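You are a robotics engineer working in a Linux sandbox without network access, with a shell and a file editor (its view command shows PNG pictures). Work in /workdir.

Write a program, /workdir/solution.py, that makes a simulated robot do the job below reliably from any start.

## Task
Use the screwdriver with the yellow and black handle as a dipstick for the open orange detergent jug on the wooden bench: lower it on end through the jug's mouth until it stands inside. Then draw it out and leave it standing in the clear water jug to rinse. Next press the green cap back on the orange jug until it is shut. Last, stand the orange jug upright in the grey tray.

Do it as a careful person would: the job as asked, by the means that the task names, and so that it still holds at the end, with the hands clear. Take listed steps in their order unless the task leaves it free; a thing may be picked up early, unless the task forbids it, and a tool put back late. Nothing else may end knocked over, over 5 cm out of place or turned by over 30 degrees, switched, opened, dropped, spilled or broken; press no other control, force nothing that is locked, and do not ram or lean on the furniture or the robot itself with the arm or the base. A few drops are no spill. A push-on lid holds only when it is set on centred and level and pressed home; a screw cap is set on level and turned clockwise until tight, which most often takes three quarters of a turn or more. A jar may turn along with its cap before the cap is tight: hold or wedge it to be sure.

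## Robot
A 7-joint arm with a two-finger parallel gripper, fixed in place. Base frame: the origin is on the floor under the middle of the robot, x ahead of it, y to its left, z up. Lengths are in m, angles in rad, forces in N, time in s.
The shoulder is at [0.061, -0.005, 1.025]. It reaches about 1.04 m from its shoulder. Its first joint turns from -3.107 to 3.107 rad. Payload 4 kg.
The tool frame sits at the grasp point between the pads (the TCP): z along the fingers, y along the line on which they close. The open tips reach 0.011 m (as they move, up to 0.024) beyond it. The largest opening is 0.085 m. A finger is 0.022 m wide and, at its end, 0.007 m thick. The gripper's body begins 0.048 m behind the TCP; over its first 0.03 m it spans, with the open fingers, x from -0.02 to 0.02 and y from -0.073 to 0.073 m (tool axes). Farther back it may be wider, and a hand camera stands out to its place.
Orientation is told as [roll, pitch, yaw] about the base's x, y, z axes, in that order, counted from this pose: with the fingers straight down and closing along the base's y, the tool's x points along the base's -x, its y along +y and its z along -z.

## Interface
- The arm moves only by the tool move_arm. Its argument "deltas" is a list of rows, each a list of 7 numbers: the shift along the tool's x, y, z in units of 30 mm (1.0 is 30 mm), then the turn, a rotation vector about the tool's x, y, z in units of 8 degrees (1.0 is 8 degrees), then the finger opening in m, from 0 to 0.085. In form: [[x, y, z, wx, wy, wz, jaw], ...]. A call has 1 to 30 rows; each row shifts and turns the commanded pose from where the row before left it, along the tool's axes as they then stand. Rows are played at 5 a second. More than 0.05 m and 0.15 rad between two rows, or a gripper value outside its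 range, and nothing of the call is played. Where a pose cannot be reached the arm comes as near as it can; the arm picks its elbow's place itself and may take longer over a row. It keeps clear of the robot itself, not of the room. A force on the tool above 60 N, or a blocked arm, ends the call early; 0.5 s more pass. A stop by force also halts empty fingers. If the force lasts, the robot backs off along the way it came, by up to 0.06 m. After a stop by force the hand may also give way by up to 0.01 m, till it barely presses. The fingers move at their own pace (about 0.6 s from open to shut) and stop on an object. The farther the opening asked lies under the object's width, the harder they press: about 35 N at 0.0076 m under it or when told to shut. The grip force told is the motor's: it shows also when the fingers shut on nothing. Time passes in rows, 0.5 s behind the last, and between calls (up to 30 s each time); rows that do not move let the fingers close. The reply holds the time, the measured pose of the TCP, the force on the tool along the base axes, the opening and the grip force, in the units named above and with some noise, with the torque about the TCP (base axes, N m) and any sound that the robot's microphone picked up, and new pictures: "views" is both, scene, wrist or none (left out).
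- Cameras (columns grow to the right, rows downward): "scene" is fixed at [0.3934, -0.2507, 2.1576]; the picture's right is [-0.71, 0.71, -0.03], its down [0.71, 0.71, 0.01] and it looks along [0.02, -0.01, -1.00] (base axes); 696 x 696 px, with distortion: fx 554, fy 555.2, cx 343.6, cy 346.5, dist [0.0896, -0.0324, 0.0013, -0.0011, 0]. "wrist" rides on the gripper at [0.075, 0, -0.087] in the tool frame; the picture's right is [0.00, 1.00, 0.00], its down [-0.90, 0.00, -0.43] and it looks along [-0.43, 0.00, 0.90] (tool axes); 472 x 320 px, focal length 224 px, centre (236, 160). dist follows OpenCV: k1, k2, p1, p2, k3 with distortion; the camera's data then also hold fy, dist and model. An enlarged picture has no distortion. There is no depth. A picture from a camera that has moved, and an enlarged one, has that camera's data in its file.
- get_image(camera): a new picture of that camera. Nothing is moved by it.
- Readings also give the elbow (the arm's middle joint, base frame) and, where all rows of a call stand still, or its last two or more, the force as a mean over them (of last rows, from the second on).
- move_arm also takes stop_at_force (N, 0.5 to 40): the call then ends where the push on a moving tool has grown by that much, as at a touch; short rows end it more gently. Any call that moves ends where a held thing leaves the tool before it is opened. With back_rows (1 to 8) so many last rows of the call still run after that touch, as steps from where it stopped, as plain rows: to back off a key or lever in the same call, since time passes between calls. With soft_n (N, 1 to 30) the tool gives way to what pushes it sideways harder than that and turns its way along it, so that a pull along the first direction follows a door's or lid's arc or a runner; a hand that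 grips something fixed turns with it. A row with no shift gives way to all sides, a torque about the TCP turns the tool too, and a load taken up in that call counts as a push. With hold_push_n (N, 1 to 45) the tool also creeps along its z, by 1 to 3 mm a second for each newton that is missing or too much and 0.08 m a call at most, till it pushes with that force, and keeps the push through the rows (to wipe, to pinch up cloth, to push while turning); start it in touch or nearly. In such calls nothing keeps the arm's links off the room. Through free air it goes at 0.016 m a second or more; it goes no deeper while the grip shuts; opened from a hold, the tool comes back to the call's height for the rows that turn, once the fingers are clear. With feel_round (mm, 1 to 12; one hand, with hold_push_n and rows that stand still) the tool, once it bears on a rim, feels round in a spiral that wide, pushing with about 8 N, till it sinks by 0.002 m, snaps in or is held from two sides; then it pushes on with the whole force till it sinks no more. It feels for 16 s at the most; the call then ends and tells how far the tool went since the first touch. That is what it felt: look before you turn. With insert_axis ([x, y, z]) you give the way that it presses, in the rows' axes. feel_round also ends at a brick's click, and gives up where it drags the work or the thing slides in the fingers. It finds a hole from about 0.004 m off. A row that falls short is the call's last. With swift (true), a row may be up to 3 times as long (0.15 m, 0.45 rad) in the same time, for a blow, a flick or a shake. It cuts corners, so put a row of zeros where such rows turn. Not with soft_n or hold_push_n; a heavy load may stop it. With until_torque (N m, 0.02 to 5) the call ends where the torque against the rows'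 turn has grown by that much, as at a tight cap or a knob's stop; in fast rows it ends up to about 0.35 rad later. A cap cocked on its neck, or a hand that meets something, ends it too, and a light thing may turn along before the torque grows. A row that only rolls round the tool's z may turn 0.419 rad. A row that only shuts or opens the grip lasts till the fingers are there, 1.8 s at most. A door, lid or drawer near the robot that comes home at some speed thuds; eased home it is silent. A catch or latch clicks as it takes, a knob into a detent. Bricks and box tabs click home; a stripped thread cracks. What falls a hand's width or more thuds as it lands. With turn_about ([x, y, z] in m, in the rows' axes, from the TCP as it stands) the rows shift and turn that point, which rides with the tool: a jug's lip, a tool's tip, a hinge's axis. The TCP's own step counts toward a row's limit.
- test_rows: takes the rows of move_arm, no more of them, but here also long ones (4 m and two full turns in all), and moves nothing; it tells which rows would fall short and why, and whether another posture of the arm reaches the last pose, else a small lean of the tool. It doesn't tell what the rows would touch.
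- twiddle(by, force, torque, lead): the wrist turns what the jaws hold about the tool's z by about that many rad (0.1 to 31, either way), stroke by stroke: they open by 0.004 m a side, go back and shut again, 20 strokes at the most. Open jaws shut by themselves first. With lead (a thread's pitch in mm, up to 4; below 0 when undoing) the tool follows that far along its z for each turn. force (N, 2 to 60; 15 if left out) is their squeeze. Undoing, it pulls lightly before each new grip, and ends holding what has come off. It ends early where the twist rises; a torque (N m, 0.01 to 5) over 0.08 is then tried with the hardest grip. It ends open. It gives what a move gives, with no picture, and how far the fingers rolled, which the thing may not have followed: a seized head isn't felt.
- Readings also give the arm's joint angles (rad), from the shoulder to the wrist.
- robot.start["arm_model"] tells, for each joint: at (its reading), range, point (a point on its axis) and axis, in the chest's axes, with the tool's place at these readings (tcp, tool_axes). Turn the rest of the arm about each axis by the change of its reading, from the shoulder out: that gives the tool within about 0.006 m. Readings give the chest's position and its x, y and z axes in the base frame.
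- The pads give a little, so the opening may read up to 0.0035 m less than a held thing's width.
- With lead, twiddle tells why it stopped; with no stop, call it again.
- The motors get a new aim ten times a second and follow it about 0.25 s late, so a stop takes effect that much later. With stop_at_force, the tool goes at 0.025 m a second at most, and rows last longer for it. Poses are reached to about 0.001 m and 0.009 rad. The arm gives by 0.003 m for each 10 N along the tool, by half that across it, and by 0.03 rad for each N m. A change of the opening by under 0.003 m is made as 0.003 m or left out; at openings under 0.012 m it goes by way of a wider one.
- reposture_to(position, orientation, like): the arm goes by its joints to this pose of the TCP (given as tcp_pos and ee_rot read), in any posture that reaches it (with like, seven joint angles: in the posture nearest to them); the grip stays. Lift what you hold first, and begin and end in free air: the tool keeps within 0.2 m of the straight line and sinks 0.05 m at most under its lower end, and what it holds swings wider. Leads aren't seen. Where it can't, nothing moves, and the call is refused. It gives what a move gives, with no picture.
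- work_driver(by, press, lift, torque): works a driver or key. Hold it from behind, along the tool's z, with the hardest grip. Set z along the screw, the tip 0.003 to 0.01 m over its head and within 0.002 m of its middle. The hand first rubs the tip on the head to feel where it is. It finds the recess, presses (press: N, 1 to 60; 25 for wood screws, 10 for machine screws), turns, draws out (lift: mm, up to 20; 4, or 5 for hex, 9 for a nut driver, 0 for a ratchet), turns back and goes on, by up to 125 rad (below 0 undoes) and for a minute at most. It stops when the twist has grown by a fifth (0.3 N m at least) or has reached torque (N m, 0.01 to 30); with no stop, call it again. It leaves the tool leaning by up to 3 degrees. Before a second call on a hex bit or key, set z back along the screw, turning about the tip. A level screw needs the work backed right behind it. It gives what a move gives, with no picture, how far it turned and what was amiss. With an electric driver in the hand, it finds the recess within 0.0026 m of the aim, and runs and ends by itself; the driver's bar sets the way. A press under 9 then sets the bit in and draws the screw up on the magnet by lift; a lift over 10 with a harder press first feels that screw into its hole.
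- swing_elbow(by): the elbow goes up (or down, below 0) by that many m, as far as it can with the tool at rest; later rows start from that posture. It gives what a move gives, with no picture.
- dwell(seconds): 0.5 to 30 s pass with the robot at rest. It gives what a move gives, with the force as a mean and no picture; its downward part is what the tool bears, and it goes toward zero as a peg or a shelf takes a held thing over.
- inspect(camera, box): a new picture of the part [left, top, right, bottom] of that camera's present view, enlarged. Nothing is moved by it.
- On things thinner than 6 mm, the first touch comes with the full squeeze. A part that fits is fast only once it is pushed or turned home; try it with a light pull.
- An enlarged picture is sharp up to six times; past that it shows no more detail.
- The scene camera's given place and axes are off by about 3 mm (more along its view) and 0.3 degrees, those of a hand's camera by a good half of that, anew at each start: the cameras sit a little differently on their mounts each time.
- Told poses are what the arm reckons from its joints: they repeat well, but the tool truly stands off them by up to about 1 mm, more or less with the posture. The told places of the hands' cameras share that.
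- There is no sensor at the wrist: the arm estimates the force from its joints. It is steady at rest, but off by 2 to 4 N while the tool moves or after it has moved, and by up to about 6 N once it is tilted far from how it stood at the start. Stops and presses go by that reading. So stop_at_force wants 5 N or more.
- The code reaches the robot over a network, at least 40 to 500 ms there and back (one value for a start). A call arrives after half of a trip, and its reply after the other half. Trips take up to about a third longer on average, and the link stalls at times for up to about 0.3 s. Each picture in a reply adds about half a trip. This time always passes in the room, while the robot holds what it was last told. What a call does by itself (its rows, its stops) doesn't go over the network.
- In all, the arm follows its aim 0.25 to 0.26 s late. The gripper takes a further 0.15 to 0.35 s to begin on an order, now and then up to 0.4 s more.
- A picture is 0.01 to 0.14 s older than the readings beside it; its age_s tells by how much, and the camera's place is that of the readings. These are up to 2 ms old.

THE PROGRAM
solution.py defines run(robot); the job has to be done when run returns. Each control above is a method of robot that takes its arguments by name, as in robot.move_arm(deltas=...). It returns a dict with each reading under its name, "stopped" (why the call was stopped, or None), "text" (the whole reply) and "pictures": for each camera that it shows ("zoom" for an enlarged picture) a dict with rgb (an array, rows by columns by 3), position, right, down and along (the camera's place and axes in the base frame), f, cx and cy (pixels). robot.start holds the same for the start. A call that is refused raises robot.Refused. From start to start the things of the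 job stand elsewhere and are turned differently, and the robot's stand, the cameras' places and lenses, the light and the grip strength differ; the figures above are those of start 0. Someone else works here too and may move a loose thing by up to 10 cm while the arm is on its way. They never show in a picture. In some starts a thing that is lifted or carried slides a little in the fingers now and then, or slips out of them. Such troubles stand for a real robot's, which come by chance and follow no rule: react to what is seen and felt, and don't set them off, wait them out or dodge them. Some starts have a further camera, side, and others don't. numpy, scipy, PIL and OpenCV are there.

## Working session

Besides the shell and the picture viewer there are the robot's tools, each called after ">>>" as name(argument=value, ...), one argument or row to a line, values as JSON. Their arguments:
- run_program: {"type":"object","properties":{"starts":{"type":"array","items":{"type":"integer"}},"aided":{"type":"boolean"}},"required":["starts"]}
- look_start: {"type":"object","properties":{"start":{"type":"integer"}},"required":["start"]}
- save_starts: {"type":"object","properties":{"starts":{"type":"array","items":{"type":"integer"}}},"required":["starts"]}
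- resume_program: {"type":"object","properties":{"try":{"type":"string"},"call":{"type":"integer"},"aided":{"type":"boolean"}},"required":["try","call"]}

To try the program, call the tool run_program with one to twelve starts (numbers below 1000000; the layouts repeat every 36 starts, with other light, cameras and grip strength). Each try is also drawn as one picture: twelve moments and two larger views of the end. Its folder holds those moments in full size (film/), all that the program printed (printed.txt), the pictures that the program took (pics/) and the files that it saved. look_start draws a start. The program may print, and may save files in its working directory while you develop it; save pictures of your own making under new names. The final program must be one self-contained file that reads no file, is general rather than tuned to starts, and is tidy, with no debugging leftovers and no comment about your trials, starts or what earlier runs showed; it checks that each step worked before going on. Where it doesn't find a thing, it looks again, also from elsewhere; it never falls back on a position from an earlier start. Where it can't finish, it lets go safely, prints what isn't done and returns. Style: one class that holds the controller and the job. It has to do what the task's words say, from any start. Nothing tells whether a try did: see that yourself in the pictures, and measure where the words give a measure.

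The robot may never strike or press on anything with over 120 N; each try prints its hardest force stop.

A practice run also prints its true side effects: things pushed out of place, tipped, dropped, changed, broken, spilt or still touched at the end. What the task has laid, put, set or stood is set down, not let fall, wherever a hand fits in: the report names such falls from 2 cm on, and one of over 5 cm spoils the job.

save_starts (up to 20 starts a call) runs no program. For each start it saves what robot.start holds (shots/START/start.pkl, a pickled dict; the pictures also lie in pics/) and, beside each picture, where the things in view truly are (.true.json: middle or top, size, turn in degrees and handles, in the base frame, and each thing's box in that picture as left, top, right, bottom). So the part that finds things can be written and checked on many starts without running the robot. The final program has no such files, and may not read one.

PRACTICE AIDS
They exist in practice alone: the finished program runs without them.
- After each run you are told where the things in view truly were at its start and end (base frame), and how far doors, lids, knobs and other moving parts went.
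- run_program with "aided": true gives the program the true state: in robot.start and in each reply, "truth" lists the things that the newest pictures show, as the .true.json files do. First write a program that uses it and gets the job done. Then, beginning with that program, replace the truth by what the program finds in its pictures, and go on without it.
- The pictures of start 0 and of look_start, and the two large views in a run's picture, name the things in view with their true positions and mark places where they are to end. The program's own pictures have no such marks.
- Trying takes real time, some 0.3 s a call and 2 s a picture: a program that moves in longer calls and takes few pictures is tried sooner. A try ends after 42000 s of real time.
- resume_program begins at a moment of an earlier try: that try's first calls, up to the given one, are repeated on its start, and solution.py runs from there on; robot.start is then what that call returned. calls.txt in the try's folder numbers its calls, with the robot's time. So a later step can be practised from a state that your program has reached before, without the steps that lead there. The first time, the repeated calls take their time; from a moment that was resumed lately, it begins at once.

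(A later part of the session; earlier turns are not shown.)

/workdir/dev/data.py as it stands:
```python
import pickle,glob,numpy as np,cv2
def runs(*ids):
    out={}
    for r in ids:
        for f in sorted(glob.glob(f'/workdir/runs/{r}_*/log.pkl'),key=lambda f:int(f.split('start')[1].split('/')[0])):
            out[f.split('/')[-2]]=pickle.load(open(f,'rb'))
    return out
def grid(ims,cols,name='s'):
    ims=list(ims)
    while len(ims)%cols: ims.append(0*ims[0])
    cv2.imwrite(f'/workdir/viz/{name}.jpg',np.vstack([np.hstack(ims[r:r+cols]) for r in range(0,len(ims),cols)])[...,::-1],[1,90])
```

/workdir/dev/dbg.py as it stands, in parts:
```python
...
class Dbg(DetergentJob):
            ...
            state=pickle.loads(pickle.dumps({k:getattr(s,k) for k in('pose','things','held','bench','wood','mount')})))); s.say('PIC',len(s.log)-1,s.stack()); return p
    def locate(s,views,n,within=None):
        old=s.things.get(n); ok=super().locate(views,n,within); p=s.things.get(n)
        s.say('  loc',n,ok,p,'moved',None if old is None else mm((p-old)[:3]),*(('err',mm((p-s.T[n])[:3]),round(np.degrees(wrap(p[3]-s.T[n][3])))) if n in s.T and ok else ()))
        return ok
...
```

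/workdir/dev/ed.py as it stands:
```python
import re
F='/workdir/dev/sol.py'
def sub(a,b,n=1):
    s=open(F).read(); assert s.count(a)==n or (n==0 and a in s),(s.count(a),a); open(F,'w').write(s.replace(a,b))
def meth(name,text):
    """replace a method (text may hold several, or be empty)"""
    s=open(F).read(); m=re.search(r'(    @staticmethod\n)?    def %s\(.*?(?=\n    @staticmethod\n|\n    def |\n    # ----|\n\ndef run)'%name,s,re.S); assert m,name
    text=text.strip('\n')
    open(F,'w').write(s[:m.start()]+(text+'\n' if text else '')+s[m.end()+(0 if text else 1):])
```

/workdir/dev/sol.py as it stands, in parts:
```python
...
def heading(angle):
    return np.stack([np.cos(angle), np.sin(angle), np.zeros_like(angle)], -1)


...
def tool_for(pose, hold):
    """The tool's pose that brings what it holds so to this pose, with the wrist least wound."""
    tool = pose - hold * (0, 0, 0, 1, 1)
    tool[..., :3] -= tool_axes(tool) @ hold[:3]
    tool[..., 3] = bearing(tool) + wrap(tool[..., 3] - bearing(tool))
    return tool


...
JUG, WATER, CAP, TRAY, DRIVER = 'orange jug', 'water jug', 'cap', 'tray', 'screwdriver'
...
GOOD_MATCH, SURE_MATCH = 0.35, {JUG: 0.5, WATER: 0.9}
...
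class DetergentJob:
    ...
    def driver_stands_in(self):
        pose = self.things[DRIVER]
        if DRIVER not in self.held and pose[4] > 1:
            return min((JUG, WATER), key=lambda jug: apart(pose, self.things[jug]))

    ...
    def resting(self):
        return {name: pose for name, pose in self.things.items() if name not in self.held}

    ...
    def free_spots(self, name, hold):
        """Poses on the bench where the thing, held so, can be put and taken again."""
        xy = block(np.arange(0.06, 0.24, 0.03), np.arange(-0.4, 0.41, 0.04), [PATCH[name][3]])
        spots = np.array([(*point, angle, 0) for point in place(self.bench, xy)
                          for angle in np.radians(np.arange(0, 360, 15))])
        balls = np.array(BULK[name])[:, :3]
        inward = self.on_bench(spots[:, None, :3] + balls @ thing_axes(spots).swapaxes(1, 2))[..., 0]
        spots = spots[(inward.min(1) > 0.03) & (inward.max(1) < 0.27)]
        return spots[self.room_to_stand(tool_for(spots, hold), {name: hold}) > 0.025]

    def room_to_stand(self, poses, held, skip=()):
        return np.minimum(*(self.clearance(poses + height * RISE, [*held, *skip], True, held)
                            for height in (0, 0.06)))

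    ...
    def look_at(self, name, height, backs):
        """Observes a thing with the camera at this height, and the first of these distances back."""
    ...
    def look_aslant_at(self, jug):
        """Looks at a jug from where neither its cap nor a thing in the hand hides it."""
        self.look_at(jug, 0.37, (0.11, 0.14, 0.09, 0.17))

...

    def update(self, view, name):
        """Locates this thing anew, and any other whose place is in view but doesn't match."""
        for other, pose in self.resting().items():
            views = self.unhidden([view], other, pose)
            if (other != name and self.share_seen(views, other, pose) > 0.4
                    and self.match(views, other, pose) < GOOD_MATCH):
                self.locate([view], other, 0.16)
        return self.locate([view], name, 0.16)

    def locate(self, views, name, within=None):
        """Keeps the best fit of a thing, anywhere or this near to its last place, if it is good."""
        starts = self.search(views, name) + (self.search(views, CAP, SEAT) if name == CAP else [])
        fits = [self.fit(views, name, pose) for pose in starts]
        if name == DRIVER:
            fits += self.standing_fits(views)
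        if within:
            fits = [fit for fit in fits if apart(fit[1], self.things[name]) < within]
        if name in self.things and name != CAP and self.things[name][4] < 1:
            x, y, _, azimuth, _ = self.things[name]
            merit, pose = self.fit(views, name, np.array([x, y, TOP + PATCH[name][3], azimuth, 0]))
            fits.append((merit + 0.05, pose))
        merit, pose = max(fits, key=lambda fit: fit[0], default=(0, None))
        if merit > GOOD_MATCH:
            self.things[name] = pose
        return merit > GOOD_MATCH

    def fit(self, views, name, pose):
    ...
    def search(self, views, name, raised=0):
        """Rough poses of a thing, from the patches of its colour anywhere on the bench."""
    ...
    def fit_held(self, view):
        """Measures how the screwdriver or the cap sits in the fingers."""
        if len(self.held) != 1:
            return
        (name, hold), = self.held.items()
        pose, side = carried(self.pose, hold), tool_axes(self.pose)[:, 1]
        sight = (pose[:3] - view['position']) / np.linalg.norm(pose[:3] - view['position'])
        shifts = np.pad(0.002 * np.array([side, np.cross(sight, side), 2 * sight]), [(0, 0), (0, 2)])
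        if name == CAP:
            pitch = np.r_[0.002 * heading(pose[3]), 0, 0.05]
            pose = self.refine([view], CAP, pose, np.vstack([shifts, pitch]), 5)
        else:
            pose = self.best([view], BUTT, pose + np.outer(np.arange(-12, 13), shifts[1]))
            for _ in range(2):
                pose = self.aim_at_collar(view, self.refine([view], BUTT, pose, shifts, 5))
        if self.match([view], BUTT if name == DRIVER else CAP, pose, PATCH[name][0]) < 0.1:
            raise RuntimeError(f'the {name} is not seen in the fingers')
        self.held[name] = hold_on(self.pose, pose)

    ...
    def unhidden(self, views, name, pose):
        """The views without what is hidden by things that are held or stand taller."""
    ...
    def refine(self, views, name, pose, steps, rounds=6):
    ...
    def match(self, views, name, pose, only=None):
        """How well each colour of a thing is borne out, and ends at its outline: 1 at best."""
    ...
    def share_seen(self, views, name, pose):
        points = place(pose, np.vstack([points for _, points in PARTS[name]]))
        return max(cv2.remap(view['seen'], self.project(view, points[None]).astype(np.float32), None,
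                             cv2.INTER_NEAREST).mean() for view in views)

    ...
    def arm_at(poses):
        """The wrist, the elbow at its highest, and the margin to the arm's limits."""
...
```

>>> run_program(
  starts=[15,16,17,18,19,20],
  aided=true,
)

```text
start 15: the program ran to its end; ended at 245 s after 108 calls; force stops 0; side effects: none; picture: runs/011_start15/film.png
truly, at the start (base frame, m): flat screwdriver middle [0.353, -0.521, 0.895], turned -32.0 degrees; detergent jug middle [0.53, -0.378, 0.962], turned -39.0 degrees; water jug middle [0.211, -0.641, 0.955], turned 143.0 degrees; odds and ends tray middle [0.762, -0.126, 0.895], turned 103.0 degrees
truly, at the end (base frame, m): flat screwdriver middle [0.221, -0.676, 0.989], turned 81.0 degrees; detergent jug middle [0.775, -0.124, 0.966], turned -46.0 degrees; water jug middle [0.211, -0.641, 0.955], turned 143.0 degrees; odds and ends tray middle [0.762, -0.126, 0.895], turned 103.0 degrees
truly, parts that move: machine bolts drawer slides from 0 (shut) to 105 (open) mm: 0 at the start, 0 to 0 on the way, 0 at the end; wire nuts drawer slides from 0 (shut) to 105 (open) mm: 0 at the start, 0 to 0 on the way, 0 at the end; hex nuts drawer slides from 0 (shut) to 105 (open) mm: 0 at the start, 0 to 0 on the way, 0 at the end; tap seals drawer slides from 0 (shut) to 105 (open) mm: 0 at the start, 0 to 0 on the way, 0 at the end; long screws drawer slides from 0 (shut) to 105 (open) mm: 0 at the start, 0 to 0 on the way, 0 at the end; felt pads drawer slides from 0 (shut) to 105 (open) mm: -0 at the start, -0 to -0 on the way, -0 at the end; cable clips drawer slides from 0 (shut) to 105 (open) mm: -0 at the start, -0 to -0 on the way, -0 at the end; wall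 plugs drawer slides from 0 (shut) to 105 (open) mm: -0 at the start, -0 to -0 on the way, -0 at the end

start 16: the program ran to its end; ended at 342 s after 155 calls; force stops 0; side effects: none; picture: runs/011_start16/film.png
truly, at the start (base frame, m): flat screwdriver middle [0.255, -0.491, 0.895], turned -58.0 degrees; detergent jug middle [0.344, -0.39, 0.962], turned 52.0 degrees; water jug middle [0.08, -0.729, 0.955], turned -29.0 degrees; odds and ends tray middle [0.714, -0.069, 0.895], turned -48.0 degrees
truly, at the end (base frame, m): flat screwdriver middle [0.062, -0.743, 0.989], turned 93.0 degrees; detergent jug middle [0.721, -0.057, 0.966], turned 101.0 degrees; water jug middle [0.08, -0.73, 0.955], turned -30.0 degrees; odds and ends tray middle [0.714, -0.069, 0.895], turned -48.0 degrees
truly, parts that move: machine bolts drawer slides from 0 (shut) to 105 (open) mm: 0 at the start, 0 to 0 on the way, 0 at the end; wall plugs drawer slides from 0 (shut) to 105 (open) mm: -0 at the start, -0 to -0 on the way, -0 at the end; hose washers drawer slides from 0 (shut) to 105 (open) mm: 0 at the start, 0 to 0 on the way, 0 at the end; sandpaper drawer slides from 0 (shut) to 320 (open) mm: 0 at the start, 0 to 0 on the way, 0 at the end; end caps drawer slides from 0 (shut) to 105 (open) mm: 0 at the start, 0 to 0 on the way, 0 at the end; brass screws drawer slides from 0 (shut) to 105 (open) mm: 0 at the start, 0 to 0 on the way, 0 at the end; eye screws drawer slides from 0 (shut) to 105 (open) mm: 0 at the start, 0 to 0 on the way, 0 at the end; spacers drawer slides from 0 (shut) to 105 (open) mm: -0 at the start, -0 to -0 on the way, -0 at the end
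86 Trouble: no room to take the screwdriver by its butt

start 17: the program ran to its end; ended at 212 s after 108 calls; force stops 0; side effects: none; picture: runs/011_start17/film.png
truly, at the start (base frame, m): flat screwdriver middle [0.32, -0.42, 0.895], turned -104.0 degrees; detergent jug middle [0.546, -0.334, 0.962], turned 128.0 degrees; water jug middle [0.141, -0.594, 0.955], turned 135.0 degrees; odds and ends tray middle [0.769, -0.117, 0.895], turned -110.0 degrees; detergent jug cap middle [0.575, -0.203, 0.899], turned 135.0 degrees
truly, at the end (base frame, m): flat screwdriver middle [0.148, -0.629, 0.988], turned 67.0 degrees; detergent jug middle [0.756, -0.111, 0.966], turned 106.0 degrees; water jug middle [0.141, -0.594, 0.955], turned 136.0 degrees; odds and ends tray middle [0.769, -0.117, 0.895], turned -110.0 degrees
truly, parts that move: hex nuts drawer slides from 0 (shut) to 105 (open) mm: -0 at the start, -0 to -0 on the way, -0 at the end; tap seals drawer slides from 0 (shut) to 105 (open) mm: 0 at the start, 0 to 0 on the way, 0 at the end; machine bolts drawer slides from 0 (shut) to 105 (open) mm: 0 at the start, 0 to 0 on the way, 0 at the end; wire nuts drawer slides from 0 (shut) to 105 (open) mm: 0 at the start, 0 to 0 on the way, 0 at the end; flat washers drawer slides from 0 (shut) to 105 (open) mm: 0 at the start, 0 to 0 on the way, 0 at the end; shelf pins drawer slides from 0 (shut) to 105 (open) mm: 0 at the start, 0 to 0 on the way, 0 at the end; bumpers drawer slides from 0 (shut) to 105 (open) mm: -0 at the start, -0 to -0 on the way, -0 at the end; wall plugs drawer slides from 0 (shut) to 105 (open) mm: -0 at the start, -0 to -0 on the way, -0 at the end

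start 18: the program ran to its end; ended at 215 s after 109 calls; force stops 0; side effects: none; picture: runs/011_start18/film.png
truly, at the start (base frame, m): flat screwdriver middle [0.265, -0.368, 0.895], turned 41.0 degrees; detergent jug middle [0.382, -0.494, 0.962], turned 128.0 degrees; water jug middle [0.043, -0.616, 0.955], turned 133.0 degrees; odds and ends tray middle [0.637, -0.043, 0.895], turned -137.0 degrees; detergent jug cap middle [0.439, -0.268, 0.899], turned 135.0 degrees
truly, at the end (base frame, m): flat screwdriver middle [0.048, -0.653, 0.989], turned 58.0 degrees; detergent jug middle [0.624, -0.036, 0.966], turned -173.0 degrees; water jug middle [0.043, -0.616, 0.955], turned 133.0 degrees; odds and ends tray middle [0.637, -0.043, 0.895], turned -137.0 degrees
truly, parts that move: sandpaper drawer slides from 0 (shut) to 320 (open) mm: 0 at the start, 0 to 0 on the way, 0 at the end; hose washers drawer slides from 0 (shut) to 105 (open) mm: 0 at the start, 0 to 0 on the way, 0 at the end; brass screws drawer slides from 0 (shut) to 105 (open) mm: 0 at the start, 0 to 0 on the way, 0 at the end; end caps drawer slides from 0 (shut) to 105 (open) mm: 0 at the start, 0 to 0 on the way, 0 at the end; spacers drawer slides from 0 (shut) to 105 (open) mm: -0 at the start, -0 to -0 on the way, -0 at the end

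start 19: the program ran to its end; ended at 304 s after 130 calls; force stops 0; side effects: none; picture: runs/011_start19/film.png
truly, at the start (base frame, m): flat screwdriver middle [0.315, -0.46, 0.895], turned 38.0 degrees; detergent jug middle [0.366, -0.594, 0.962], turned 75.0 degrees; water jug middle [0.149, -0.713, 0.955], turned -75.0 degrees; odds and ends tray middle [0.792, -0.242, 0.895], turned -66.0 degrees; detergent jug cap middle [0.519, -0.279, 0.899], turned 135.0 degrees
truly, at the end (base frame, m): flat screwdriver middle [0.136, -0.712, 0.988], turned 68.0 degrees; detergent jug middle [0.788, -0.236, 0.966], turned 115.0 degrees; water jug middle [0.149, -0.713, 0.955], turned -75.0 degrees; odds and ends tray middle [0.792, -0.242, 0.895], turned -66.0 degrees
truly, parts that move: sandpaper drawer slides from 0 (shut) to 320 (open) mm: 0 at the start, 0 to 0 on the way, 0 at the end; end caps drawer slides from 0 (shut) to 105 (open) mm: 0 at the start, 0 to 0 on the way, 0 at the end; brass screws drawer slides from 0 (shut) to 105 (open) mm: 0 at the start, 0 to 0 on the way, 0 at the end; driver drawer slides from 0 (shut) to 320 (open) mm: 0 at the start, 0 to 0 on the way, 0 at the end; spacers drawer slides from 0 (shut) to 105 (open) mm: -0 at the start, -0 to -0 on the way, -0 at the end; eye screws drawer slides from 0 (shut) to 105 (open) mm: 0 at the start, 0 to 0 on the way, 0 at the end; large plugs drawer slides from 0 (shut) to 105 (open) mm: 0 at the start, 0 to 0 on the way, 0 at the end; hose washers drawer slides from 0 (shut) to 105 (open) mm: 0 at the start, 0 to 0 on the way, 0 at the end

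start 20: the program ran to its end; ended at 240 s after 110 calls; force stops 0; side effects: none; picture: runs/011_start20/film.png
truly, at the start (base frame, m): flat screwdriver middle [0.228, -0.412, 0.895], turned -135.0 degrees; detergent jug middle [0.325, -0.478, 0.962], turned -47.0 degrees; water jug middle [0.062, -0.597, 0.955], turned 51.0 degrees; odds and ends tray middle [0.665, -0.035, 0.895], turned -57.0 degrees
truly, at the end (base frame, m): flat screwdriver middle [0.037, -0.633, 0.988], turned 55.0 degrees; detergent jug middle [0.673, -0.04, 0.966], turned -40.0 degrees; water jug middle [0.062, -0.597, 0.955], turned 51.0 degrees; odds and ends tray middle [0.665, -0.035, 0.895], turned -57.0 degrees
truly, parts that move: hex nuts drawer slides from 0 (shut) to 105 (open) mm: -0 at the start, -0 to -0 on the way, -0 at the end; tap seals drawer slides from 0 (shut) to 105 (open) mm: 0 at the start, 0 to 0 on the way, 0 at the end; machine bolts drawer slides from 0 (shut) to 105 (open) mm: 0 at the start, 0 to 0 on the way, 0 at the end; wire nuts drawer slides from 0 (shut) to 105 (open) mm: 0 at the start, 0 to 0 on the way, 0 at the end; flat washers drawer slides from 0 (shut) to 105 (open) mm: 0 at the start, 0 to 0 on the way, 0 at the end; shelf pins drawer slides from 0 (shut) to 105 (open) mm: 0 at the start, 0 to 0 on the way, 0 at the end; wall plugs drawer slides from 0 (shut) to 105 (open) mm: -0 at the start, -0 to -0 on the way, -0 at the end; hose washers drawer slides from 0 (shut) to 105 (open) mm: 0 at the start, 0 to 0 on the way, 0 at the end
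```

```bash
cd /workdir; cat > dev/sum.py <<'E'
"""short digest of log.txt files: troubles, sounds, big errors"""
import sys,glob,re
for pat in sys.argv[1:]:
  for f in sorted(glob.glob(f'/workdir/runs/{pat}*/log.txt'),key=lambda f:int(f.split('start')[1].split('/')[0])):
    out=[]; L=open(f).read().splitlines(); pic=''
    for i,l in enumerate(L):
        t=l.split()[0] if l.split() else ''
        if 'PIC' in l: pic=l.split()[2]
        if 'TROUBLE' in l or 'STOP' in l or 'Error' in l: out.append(l[:110])
        elif 'HEARD' in l: out.append(t+' '+re.search(r"heard: ([^']*)",l).group(1)[:30]+'@'+l.split('/')[-1]+(' F%s'%re.search(r', (-?[\d.]+)\] [\d.]+ ',L[i+1]).group(1) if ' mv' in L[i+1] else ''))
        elif 'below' in l and 'mv' not in l: out.append('below '+l.split()[-1])
        elif '  loc' in l:
            n=l.split('loc ')[1].split(' True')[0].split(' False')[0]
            if 'False' in l: out.append(f'{t} P{pic} NOT {n}'); continue
            m=re.search(r'moved \[([^\]]*)\]',l)
            if m and max(abs(int(x)) for x in m.group(1).split())>20: out.append(f'{t} P{pic} MOVED {n} [{m.group(1)}]')
            m=re.search(r'err \[([^\]]*)\]',l)
            if m and max(abs(int(x)) for x in m.group(1).split())>9: out.append(f'{t} P{pic} err {n} [{m.group(1)}]')
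        elif '  held' in l:
            m=re.search(r'tip \[([^\]]*)\]',l)
            if m and max(abs(int(x)) for x in m.group(1).split())>14: out.append(f'{t} P{pic} tip [{m.group(1)}]')
        elif ' grip 0 ' in l and not any('grip' in o for o in out): out.append('grip '+l.split()[-1])
        elif 'set_cap_on' in l and 'TOUCH' in l: out.append('capz '+re.search(r'err \[([^\]]*)\]',l).group(1).split()[-1])
        elif 'pick_up_driver/set_down' in l: out.append('reloc')
    print(f.split('/')[-2],' | '.join(out))
E
python dev/sum.py 011; grep -n -E "PIC|loc|TROUBLE|set_down" runs/011_start16/log.txt | cut -c1-200 | sed -n 9,48p
```

```text
011_start15 grip 29.3 | below 0.89 | below 0.94 | capz 13 | 188 snap@press_cap F13.7 | 245 P27 err orange jug [13  7 -3]
011_start16 grip 35.2 | reloc | reloc | reloc | 86 TROUBLE Trouble: no room to take the screwdriver by its butt | below 0.89 | below 0.98 | capz 24 | 282 snap@press_cap F14.8 | 342 P37 err orange jug [11  4 -3]
011_start17 grip 25.4 | below 0.88 | below 0.94 | capz 12 | 162 snap@press_cap F13.5 | 212 P27 err orange jug [11  1 -3]
011_start18 26 P4 NOT tray | grip 20.8 | below 0.70 | below 0.97 | capz 17 | 157 snap@press_cap F19.4
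011_start19 34 P4 MOVED screwdriver [-23 -55   0] | grip 33.1 | reloc | 81 P7 NOT tray | 97 P9 NOT water jug | below 0.77 | below 0.99 | capz 12 | 223 P22 MOVED screwdriver [ -89    7 -189] | 223 P22 err screwdriver [ -89    8 -190] | 235 snap@press_cap F17.0 | 254 P25 MOVED screwdriver [ 30 -65   0] | 254 P25 err screwdriver [ -59  -57 -190] | 259 P26 NOT screwdriver | 268 P27 NOT screwdriver | 268 P27 NOT tray | 304 P30 MOVED screwdriver [ 60  59 190]
011_start20 grip 39.7 | below 0.73 | below 0.94 | capz 12 | 175 snap@press_cap F25.2
15:21 PIC 3 dip/stand_driver_in/take_driver/pick_up_driver/look_down_at
16:21   loc screwdriver True [ 0.199 -0.399  0.895  2.117  0.   ] moved [1 2 0] err [-1  4  0] -1
19:26 PIC 4 dip/stand_driver_in/take_driver/pick_up_driver/approach
20:26   loc screwdriver True [ 0.199 -0.399  0.895  2.121  0.   ] moved [1 0 0] err [-1  4  0] -1
25:40  mv dip/stand_driver_in/take_driver/pick_up_driver/set_down [ 0.205 -0.544  0.889 -1.047  0.7  ] 1 err [ 0  2 15] [0.8, 1.8, 0.5] 0.0335 TOUCH
29:47 PIC 5 dip/stand_driver_in/take_driver/pick_up_driver/look_down_at
30:47   loc screwdriver True [ 0.194 -0.523  0.895 -4.202  0.   ] moved [1 0 0] err [-1  4  0] 0
33:51 PIC 6 dip/stand_driver_in/take_driver/pick_up_driver/approach
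34:51   loc screwdriver True [ 0.195 -0.524  0.895 -4.206  0.   ] moved [ 1 -2  0] err [0 2 0] 0
39:63  mv dip/stand_driver_in/take_driver/pick_up_driver/set_down [ 0.215 -0.564  0.891 -1.047  0.   ] 1 err [-1  0 16] [-0.1, -0.8, 0.0] 0.0333 TOUCH
43:68 PIC 7 dip/stand_driver_in/take_driver/pick_up_driver/look_down_at
44:68   loc screwdriver True [ 0.193 -0.524  0.895  2.082  0.   ] moved [ 0  1 -1] err [0 4 0] -1
47:72 PIC 8 dip/stand_driver_in/take_driver/pick_up_driver/approach
48:72   loc screwdriver True [ 0.193 -0.526  0.895  2.085  0.   ] moved [ 0 -2  0] err [0 2 0] -1
53:84  mv dip/stand_driver_in/take_driver/pick_up_driver/set_down [ 0.215 -0.564  0.891 -1.047  0.   ] 1 err [ 0 -1 14] [0.4, -1.2, 0.0] 0.0335 TOUCH
56:86 TROUBLE Trouble: no room to take the screwdriver by its butt
60:94 PIC 9 survey
62:98 PIC 10 survey
64:103 PIC 11 survey
65:103   loc orange jug True [ 0.33  -0.405  0.88   0.905  0.   ] moved [1 1 0] err [0 2 1] 0
66:103   loc water jug True [ 0.061 -0.714  0.88   5.703  0.   ] moved [3 6 0] err [0 4 0] -4
67:103   loc cap True [ 0.471 -0.303  0.88   0.     0.   ] moved [0 1 0]
68:103   loc tray True [ 0.714 -0.066  0.88   2.3    0.   ] moved [0 0 0] err [0 3 0] 180
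69:103   loc screwdriver True [ 0.192 -0.526  0.895 -4.18   0.   ] moved [-2  1  1] err [0 2 0] -1
71:111 PIC 12 dip/stand_driver_in/take_driver/pick_up_driver/look_down_at
72:111   loc screwdriver True [ 0.191 -0.525  0.895 -4.172  0.   ] moved [0 1 0] err [-1  3  0] 0
75:122 PIC 13 dip/stand_driver_in/take_driver/pick_up_driver/approach
76:122   loc screwdriver True [ 0.194 -0.525  0.895 -4.18   0.   ] moved [3 0 0] err [2 3 0] -1
80:130 PIC 14 dip/stand_driver_in/take_driver
83:141 PIC 15 dip/stand_driver_in/look_aslant_at
85:141   loc orange jug True [ 0.33  -0.405  0.88   0.913  0.   ] moved [0 0 0] err [0 2 1] 0
87:146 PIC 16 dip/stand_driver_in
94:160  mv dip/stand_driver_in/set_down [ 0.331 -0.407  1.06  -1.491  0.994] 1 err [-1 -1 19] [0.8, 1.6, -0.3] 0.0335 TOUCH
97:164 PIC 17 dip/stand_driver_in
98:164   loc screwdriver True [ 0.333 -0.426  1.092 -1.446  1.398] moved [ 2 -6 -5] err [-1  1 -2] 1
101:167 PIC 18 rinse/stand_driver_in/take_driver/draw_driver_from/approach
102:167   loc screwdriver True [ 0.333 -0.425  1.092 -1.454  1.4  ] moved [0 1 0] err [-1  2 -2] 1
107:184 PIC 19 rinse/stand_driver_in/take_driver
110:191 PIC 20 rinse/stand_driver_in/look_aslant_at
112:191   loc water jug True [ 0.055 -0.726  0.88   5.902  0.   ] moved [ -6 -12   0] err [-6 -8  0] 7
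```

View /workdir/runs/011_start16/film.png

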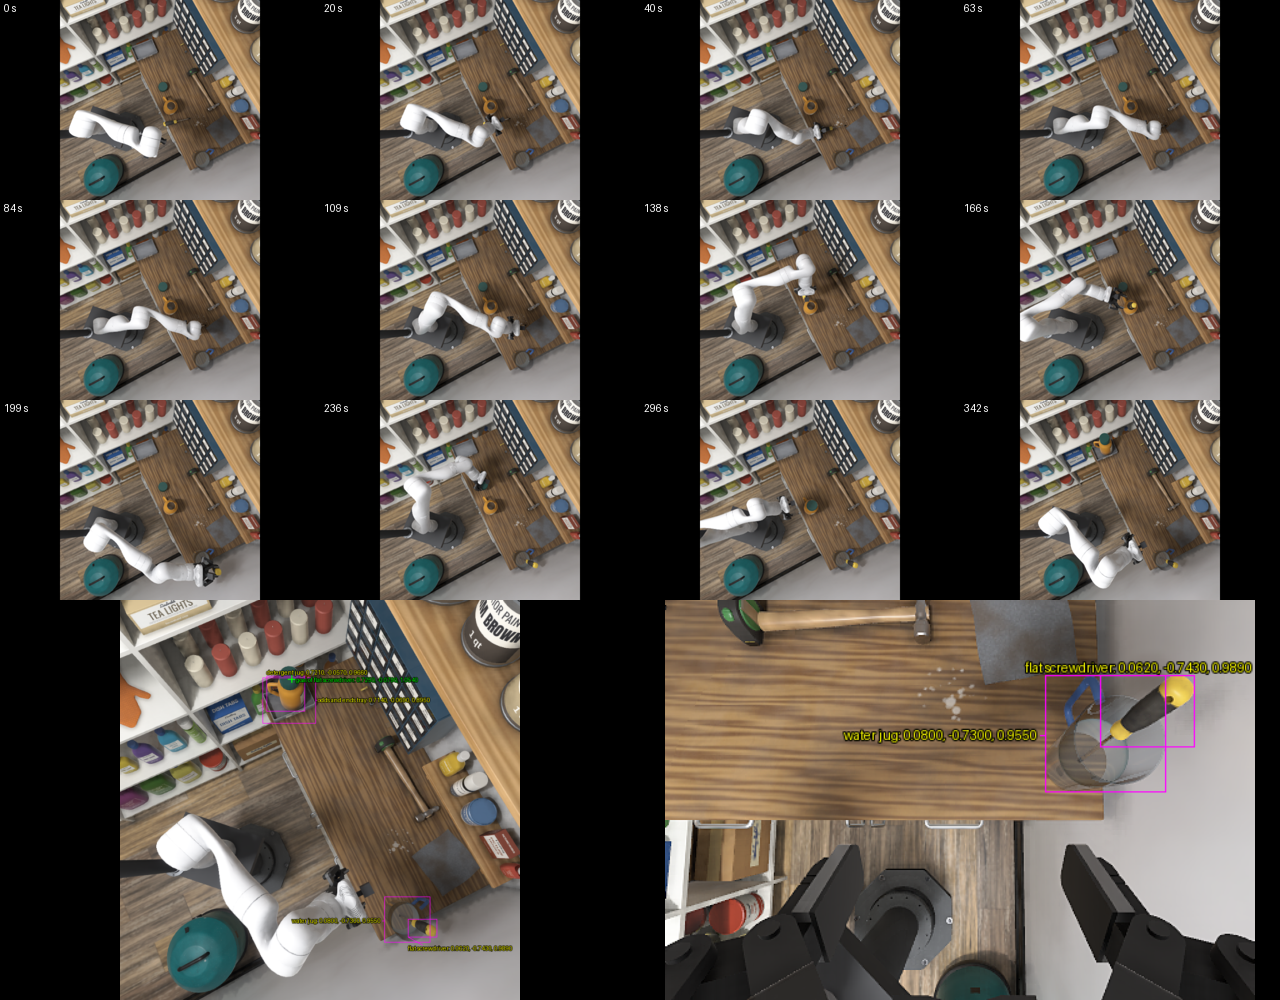

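```bash
cd /workdir/dev; timeout 100 python rp.py 3 011_start19:7,9,22,25,26,27 011_start18:4 011_start15:27 011_start16:20
```

```text
(no output)
```

View /workdir/viz/s.jpg

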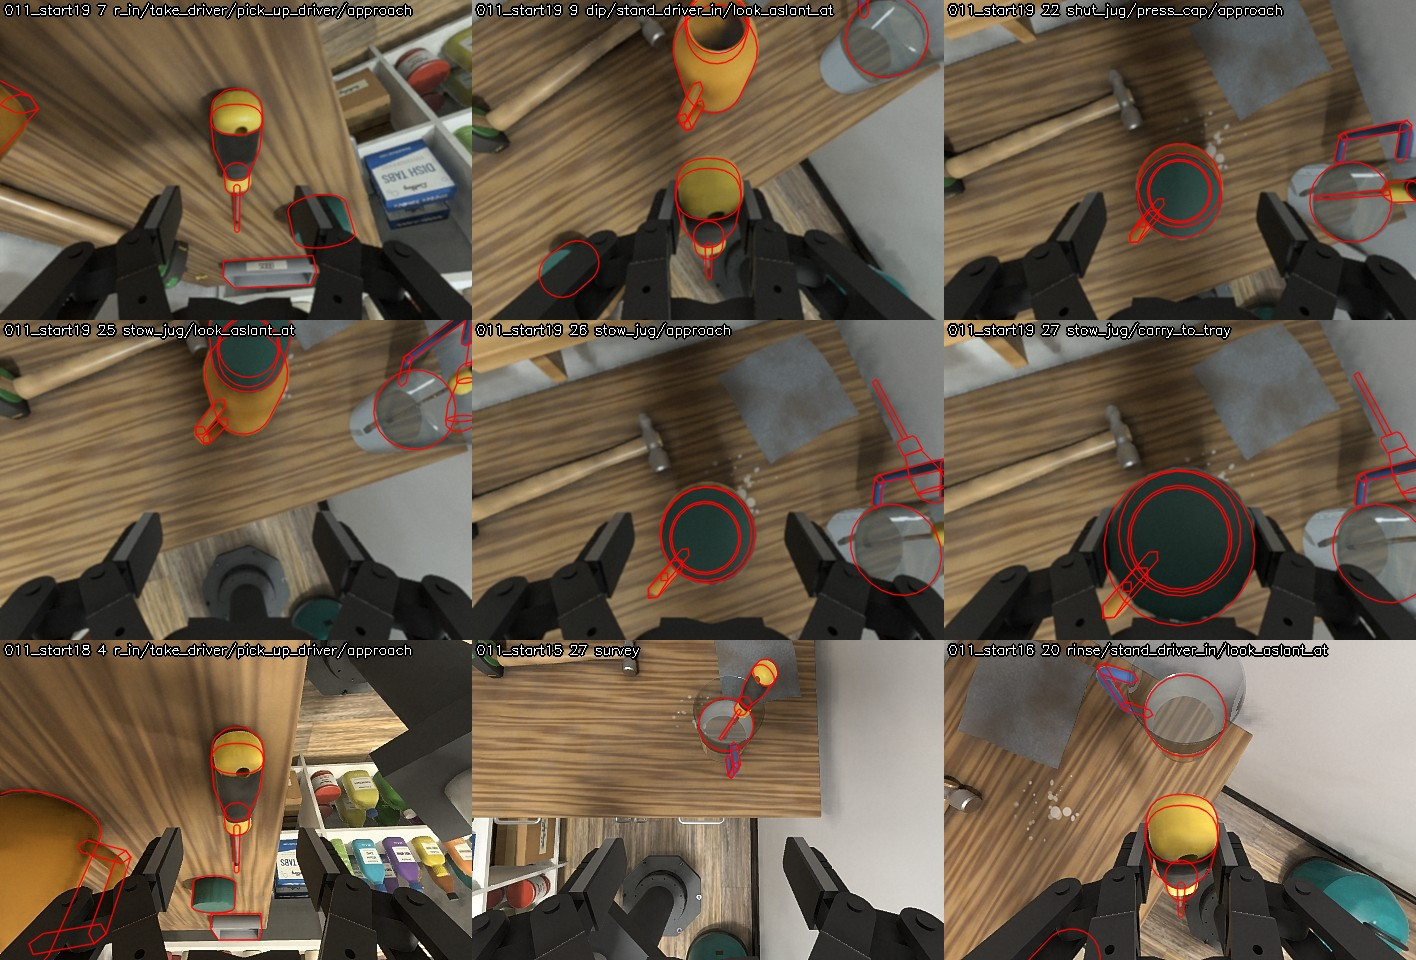

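```bash
cd /workdir/dev; python - <<'E'
from ed import *
meth('update','''
    def update(self, view, name):
        """Locates this thing anew, and any other that is plainly no longer where it was."""
        for other, pose in self.resting().items():
            views = self.unhidden([view], other, pose)
            if (other != name and pose[4] < 1 and self.share_seen(views, other, pose) > 0.4
                    and self.match(views, other, pose) < GOOD_MATCH):
                self.locate([view], other, 0.16, least=0.6)
        return self.locate([view], name, 0.16)
''')
sub("def locate(self, views, name, within=None):","def locate(self, views, name, within=None, least=GOOD_MATCH):")
sub("""        if merit > GOOD_MATCH:
            self.things[name] = pose
        return merit > GOOD_MATCH
""","""        if merit > least:
            if DRIVER in self.things and self.driver_stands_in() == name:
                self.things[DRIVER][:2] += (pose - self.things[name])[:2]
            self.things[name] = pose
        return merit > least
""")
sub("""        return spots[self.room_to_stand(tool_for(spots, hold), {name: hold}) > 0.025]""",
"""        tools = tool_for(spots, hold)
        return spots[(self.room_to_stand(tools, {name: hold}) > 0.025) & (self.arm_at(tools)[2] > 0.025)]""")
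sub("self.look_at(jug, 0.37, (0.11, 0.14, 0.09, 0.17))","self.look_at(jug, 0.41, (0.12, 0.15, 0.1, 0.18))")
s=open('dbg.py').read()
s=s.replace("def locate(s,views,n,within=None):","def locate(s,views,n,*a,**k):").replace("super().locate(views,n,within)","super().locate(views,n,*a,**k)")
open('dbg.py','w').write(s)
E
for k in 15 16 17 18 19 20; do echo == $k; grep -E "held cap|loc orange|set_cap_on.*TOUCH|loc cap" ../runs/011_start$k/log.txt | awk '/held cap/{f=1} f' | head -5 | cut -c1-150; done; timeout 500 python fake.py -
```

```text
== 15
155   held cap [-10  -2  21] -24.9 0.9 err [2 2 1] true tilt 0
161   held cap [-10  -2  22] -24.9 -0.1 err [2 2 0] true tilt 1
161   loc orange jug True [ 0.514 -0.361  0.88   5.584  0.   ] moved [0 1 0] err [1 4 1] -1
170  mv shut_jug/set_cap_on [ 0.513 -0.362  1.045 -0.672  0.434] 1 err [ 0  0 13] [0.9, 0.1, 1.4] 0.0717 TOUCH
174   loc cap True [ 0.514 -0.36   1.033  0.     0.   ] moved [0 1 0] err [1 3 1] -137
== 16
235   held cap [-7  0 20] -22.9 2.9 err [0 0 3] true tilt 0
240   held cap [-8  1 23] -22.9 -0.1 err [0 1 0] true tilt 3
240   loc orange jug True [ 0.331 -0.406  0.88   0.894  0.   ] moved [ 0 -1  0] err [1 2 1] -1
247  mv shut_jug/set_cap_on [ 0.332 -0.405  1.044 -2.03   0.4  ] 1 err [ 1  0 24] [0.1, 0.6, -0.7] 0.0728 TOUCH
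266   held cap [-11   1  24] -26.1 -3.1 err [ 0  2 -1] true tilt 0
== 17
133   held cap [-10   2  23] -23.3 2.4 err [-1 -2 -2] true tilt 0
139   held cap [-8  1 22] -23.1 0.1 err [ 0 -2  0] true tilt 3
139   loc orange jug True [ 0.559 -0.353  0.88   2.237  0.   ] moved [-2  0  0] err [-1 -1  1] 0
147  mv shut_jug/set_cap_on [ 0.559 -0.352  1.044 -0.614  0.403] 1 err [ 0  0 12] [-0.6, -0.5, 1.7] 0.0729 TOUCH
150   loc cap True [ 0.559 -0.353  1.032  0.     0.   ] moved [-1  0  0] err [ 0 -1  0] -167
== 18
126   held cap [-9  1 23] -23.6 2.0 err [ 1 -3  0] true tilt 0
132   held cap [-11   1  23] -26.1 -2.4 err [-1 -1 -1] true tilt 2
132   loc orange jug True [ 0.394 -0.512  0.88   2.24   0.   ] moved [-1  0  0] err [-1  1  1] 1
140  mv shut_jug/set_cap_on [ 0.394 -0.511  1.045 -0.993  0.456] 1 err [-1  0 17] [1.2, -0.5, 2.0] 0.072 TOUCH
143   loc cap True [ 0.394 -0.514  1.034  0.     0.   ] moved [ 2 -2 -3] err [-1 -1  2] -121
== 19
198   held cap [-13   2  27] -26.9 -1.4 err [ 0 -2 -6] true tilt 0
205   held cap [-10   1  22] -25.1 1.8 err [ 0 -2  0] true tilt 1
205   loc orange jug True [ 0.36  -0.618  0.88   7.6    0.   ] moved [ 1 -3  0] err [ 0 -2  1] 0
215  mv shut_jug/set_cap_on [ 0.361 -0.617  1.044 -1.118  0.438] 1 err [ 0 -1 12] [-0.2, -1.4, 1.7] 0.0727 TOUCH
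219   loc cap True [ 0.359 -0.618  1.033  0.     0.   ] moved [-1  1  1] err [-1 -2  1] -103
== 20
139   held cap [-9  3 20] -26.0 -0.2 err [ 1 -3  2] true tilt 0
146   held cap [-10   2  22] -25.6 0.3 err [ 0 -1  0] true tilt 0
146   loc orange jug True [ 0.308 -0.462  0.88   5.453  0.   ] moved [-1 -2  0] err [-1  1  1] -1
155  mv shut_jug/set_cap_on [ 0.309 -0.461  1.044 -1.075  0.447] 1 err [ 1 -1 12] [-1.0, -1.9, 2.3] 0.0723 TOUCH
159   loc cap True [ 0.309 -0.462  1.034  0.     0.   ] moved [-1  0  2] err [ 0 -1  2] -94
2 len 8.9 carry 3.71 over 0.00 ['2via'] 1s
4 len 10.2 carry 4.16 over 0.00 ['shift 0.19 t-0.2', '2via'] 2s
5 len 10.8 carry 4.35 over 0.00 ['shift 0.19 t0.0', '2via', '2via'] 2s
6 len 10.9 carry 4.31 over 0.01 ['shift 0.32 t0.0', '2via', '2via', '2via'] 5s
7 len 10.0 carry 4.06 over 0.00 ['shift 0.16 t0.0', '2via', '2via', '2via'] 1s
12 len 10.1 carry 4.35 over 0.01 ['shift 0.26 t0.0', '2via', '2via', '2via'] 2s
13 len 9.5 carry 3.91 over 0.00 ['shift 0.21 t0.0', '2via'] 1s
14 len 9.3 carry 4.08 over 0.01 ['shift 0.22 t0.2', '2via', 'plan_cap_grasp 9'] 2s
17 len 8.8 carry 3.72 over 0.02 ['2via'] 1s
19 len 10.3 carry 4.11 over 0.02 ['shift 0.25 t0.0', '2via'] 1s
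20 len 10.6 carry 4.25 over 0.01 ['shift 0.25 t0.5', '3via', '2via'] 2s
21 len 9.6 carry 3.94 over 0.02 ['shift 0.10 t0.0', '2via'] 1s
25 len 10.2 carry 3.91 over 0.00 ['shift 0.11 t0.2', '2via', '2via'] 3s
26 len 9.5 carry 3.65 over 0.00 ['shift 0.13 t0.0', '2via'] 2s
34 len 11.2 carry 4.56 over 0.00 ['shift 0.33 t0.0', '2via'] 2s
```

```bash
cd /workdir/dev; python - <<'E'
from ed import *
sub("""            pitch = np.r_[0.002 * heading(pose[3]), 0, 0.05]
            pose = self.refine([view], CAP, pose, np.vstack([shifts, pitch]), 5)
""","""            pose = self.refine([view], CAP, pose, shifts, 5)
            pitch = np.r_[0.002 * heading(pose[3]), 0, 0.05]
            tipped = self.refine([view], CAP, pose, np.vstack([shifts, pitch]), 5)
            if abs(tipped[4] - pose[4]) > 0.08:  # less can't be told from none
                pose = tipped
""")
E
```

```text
(no output)
```

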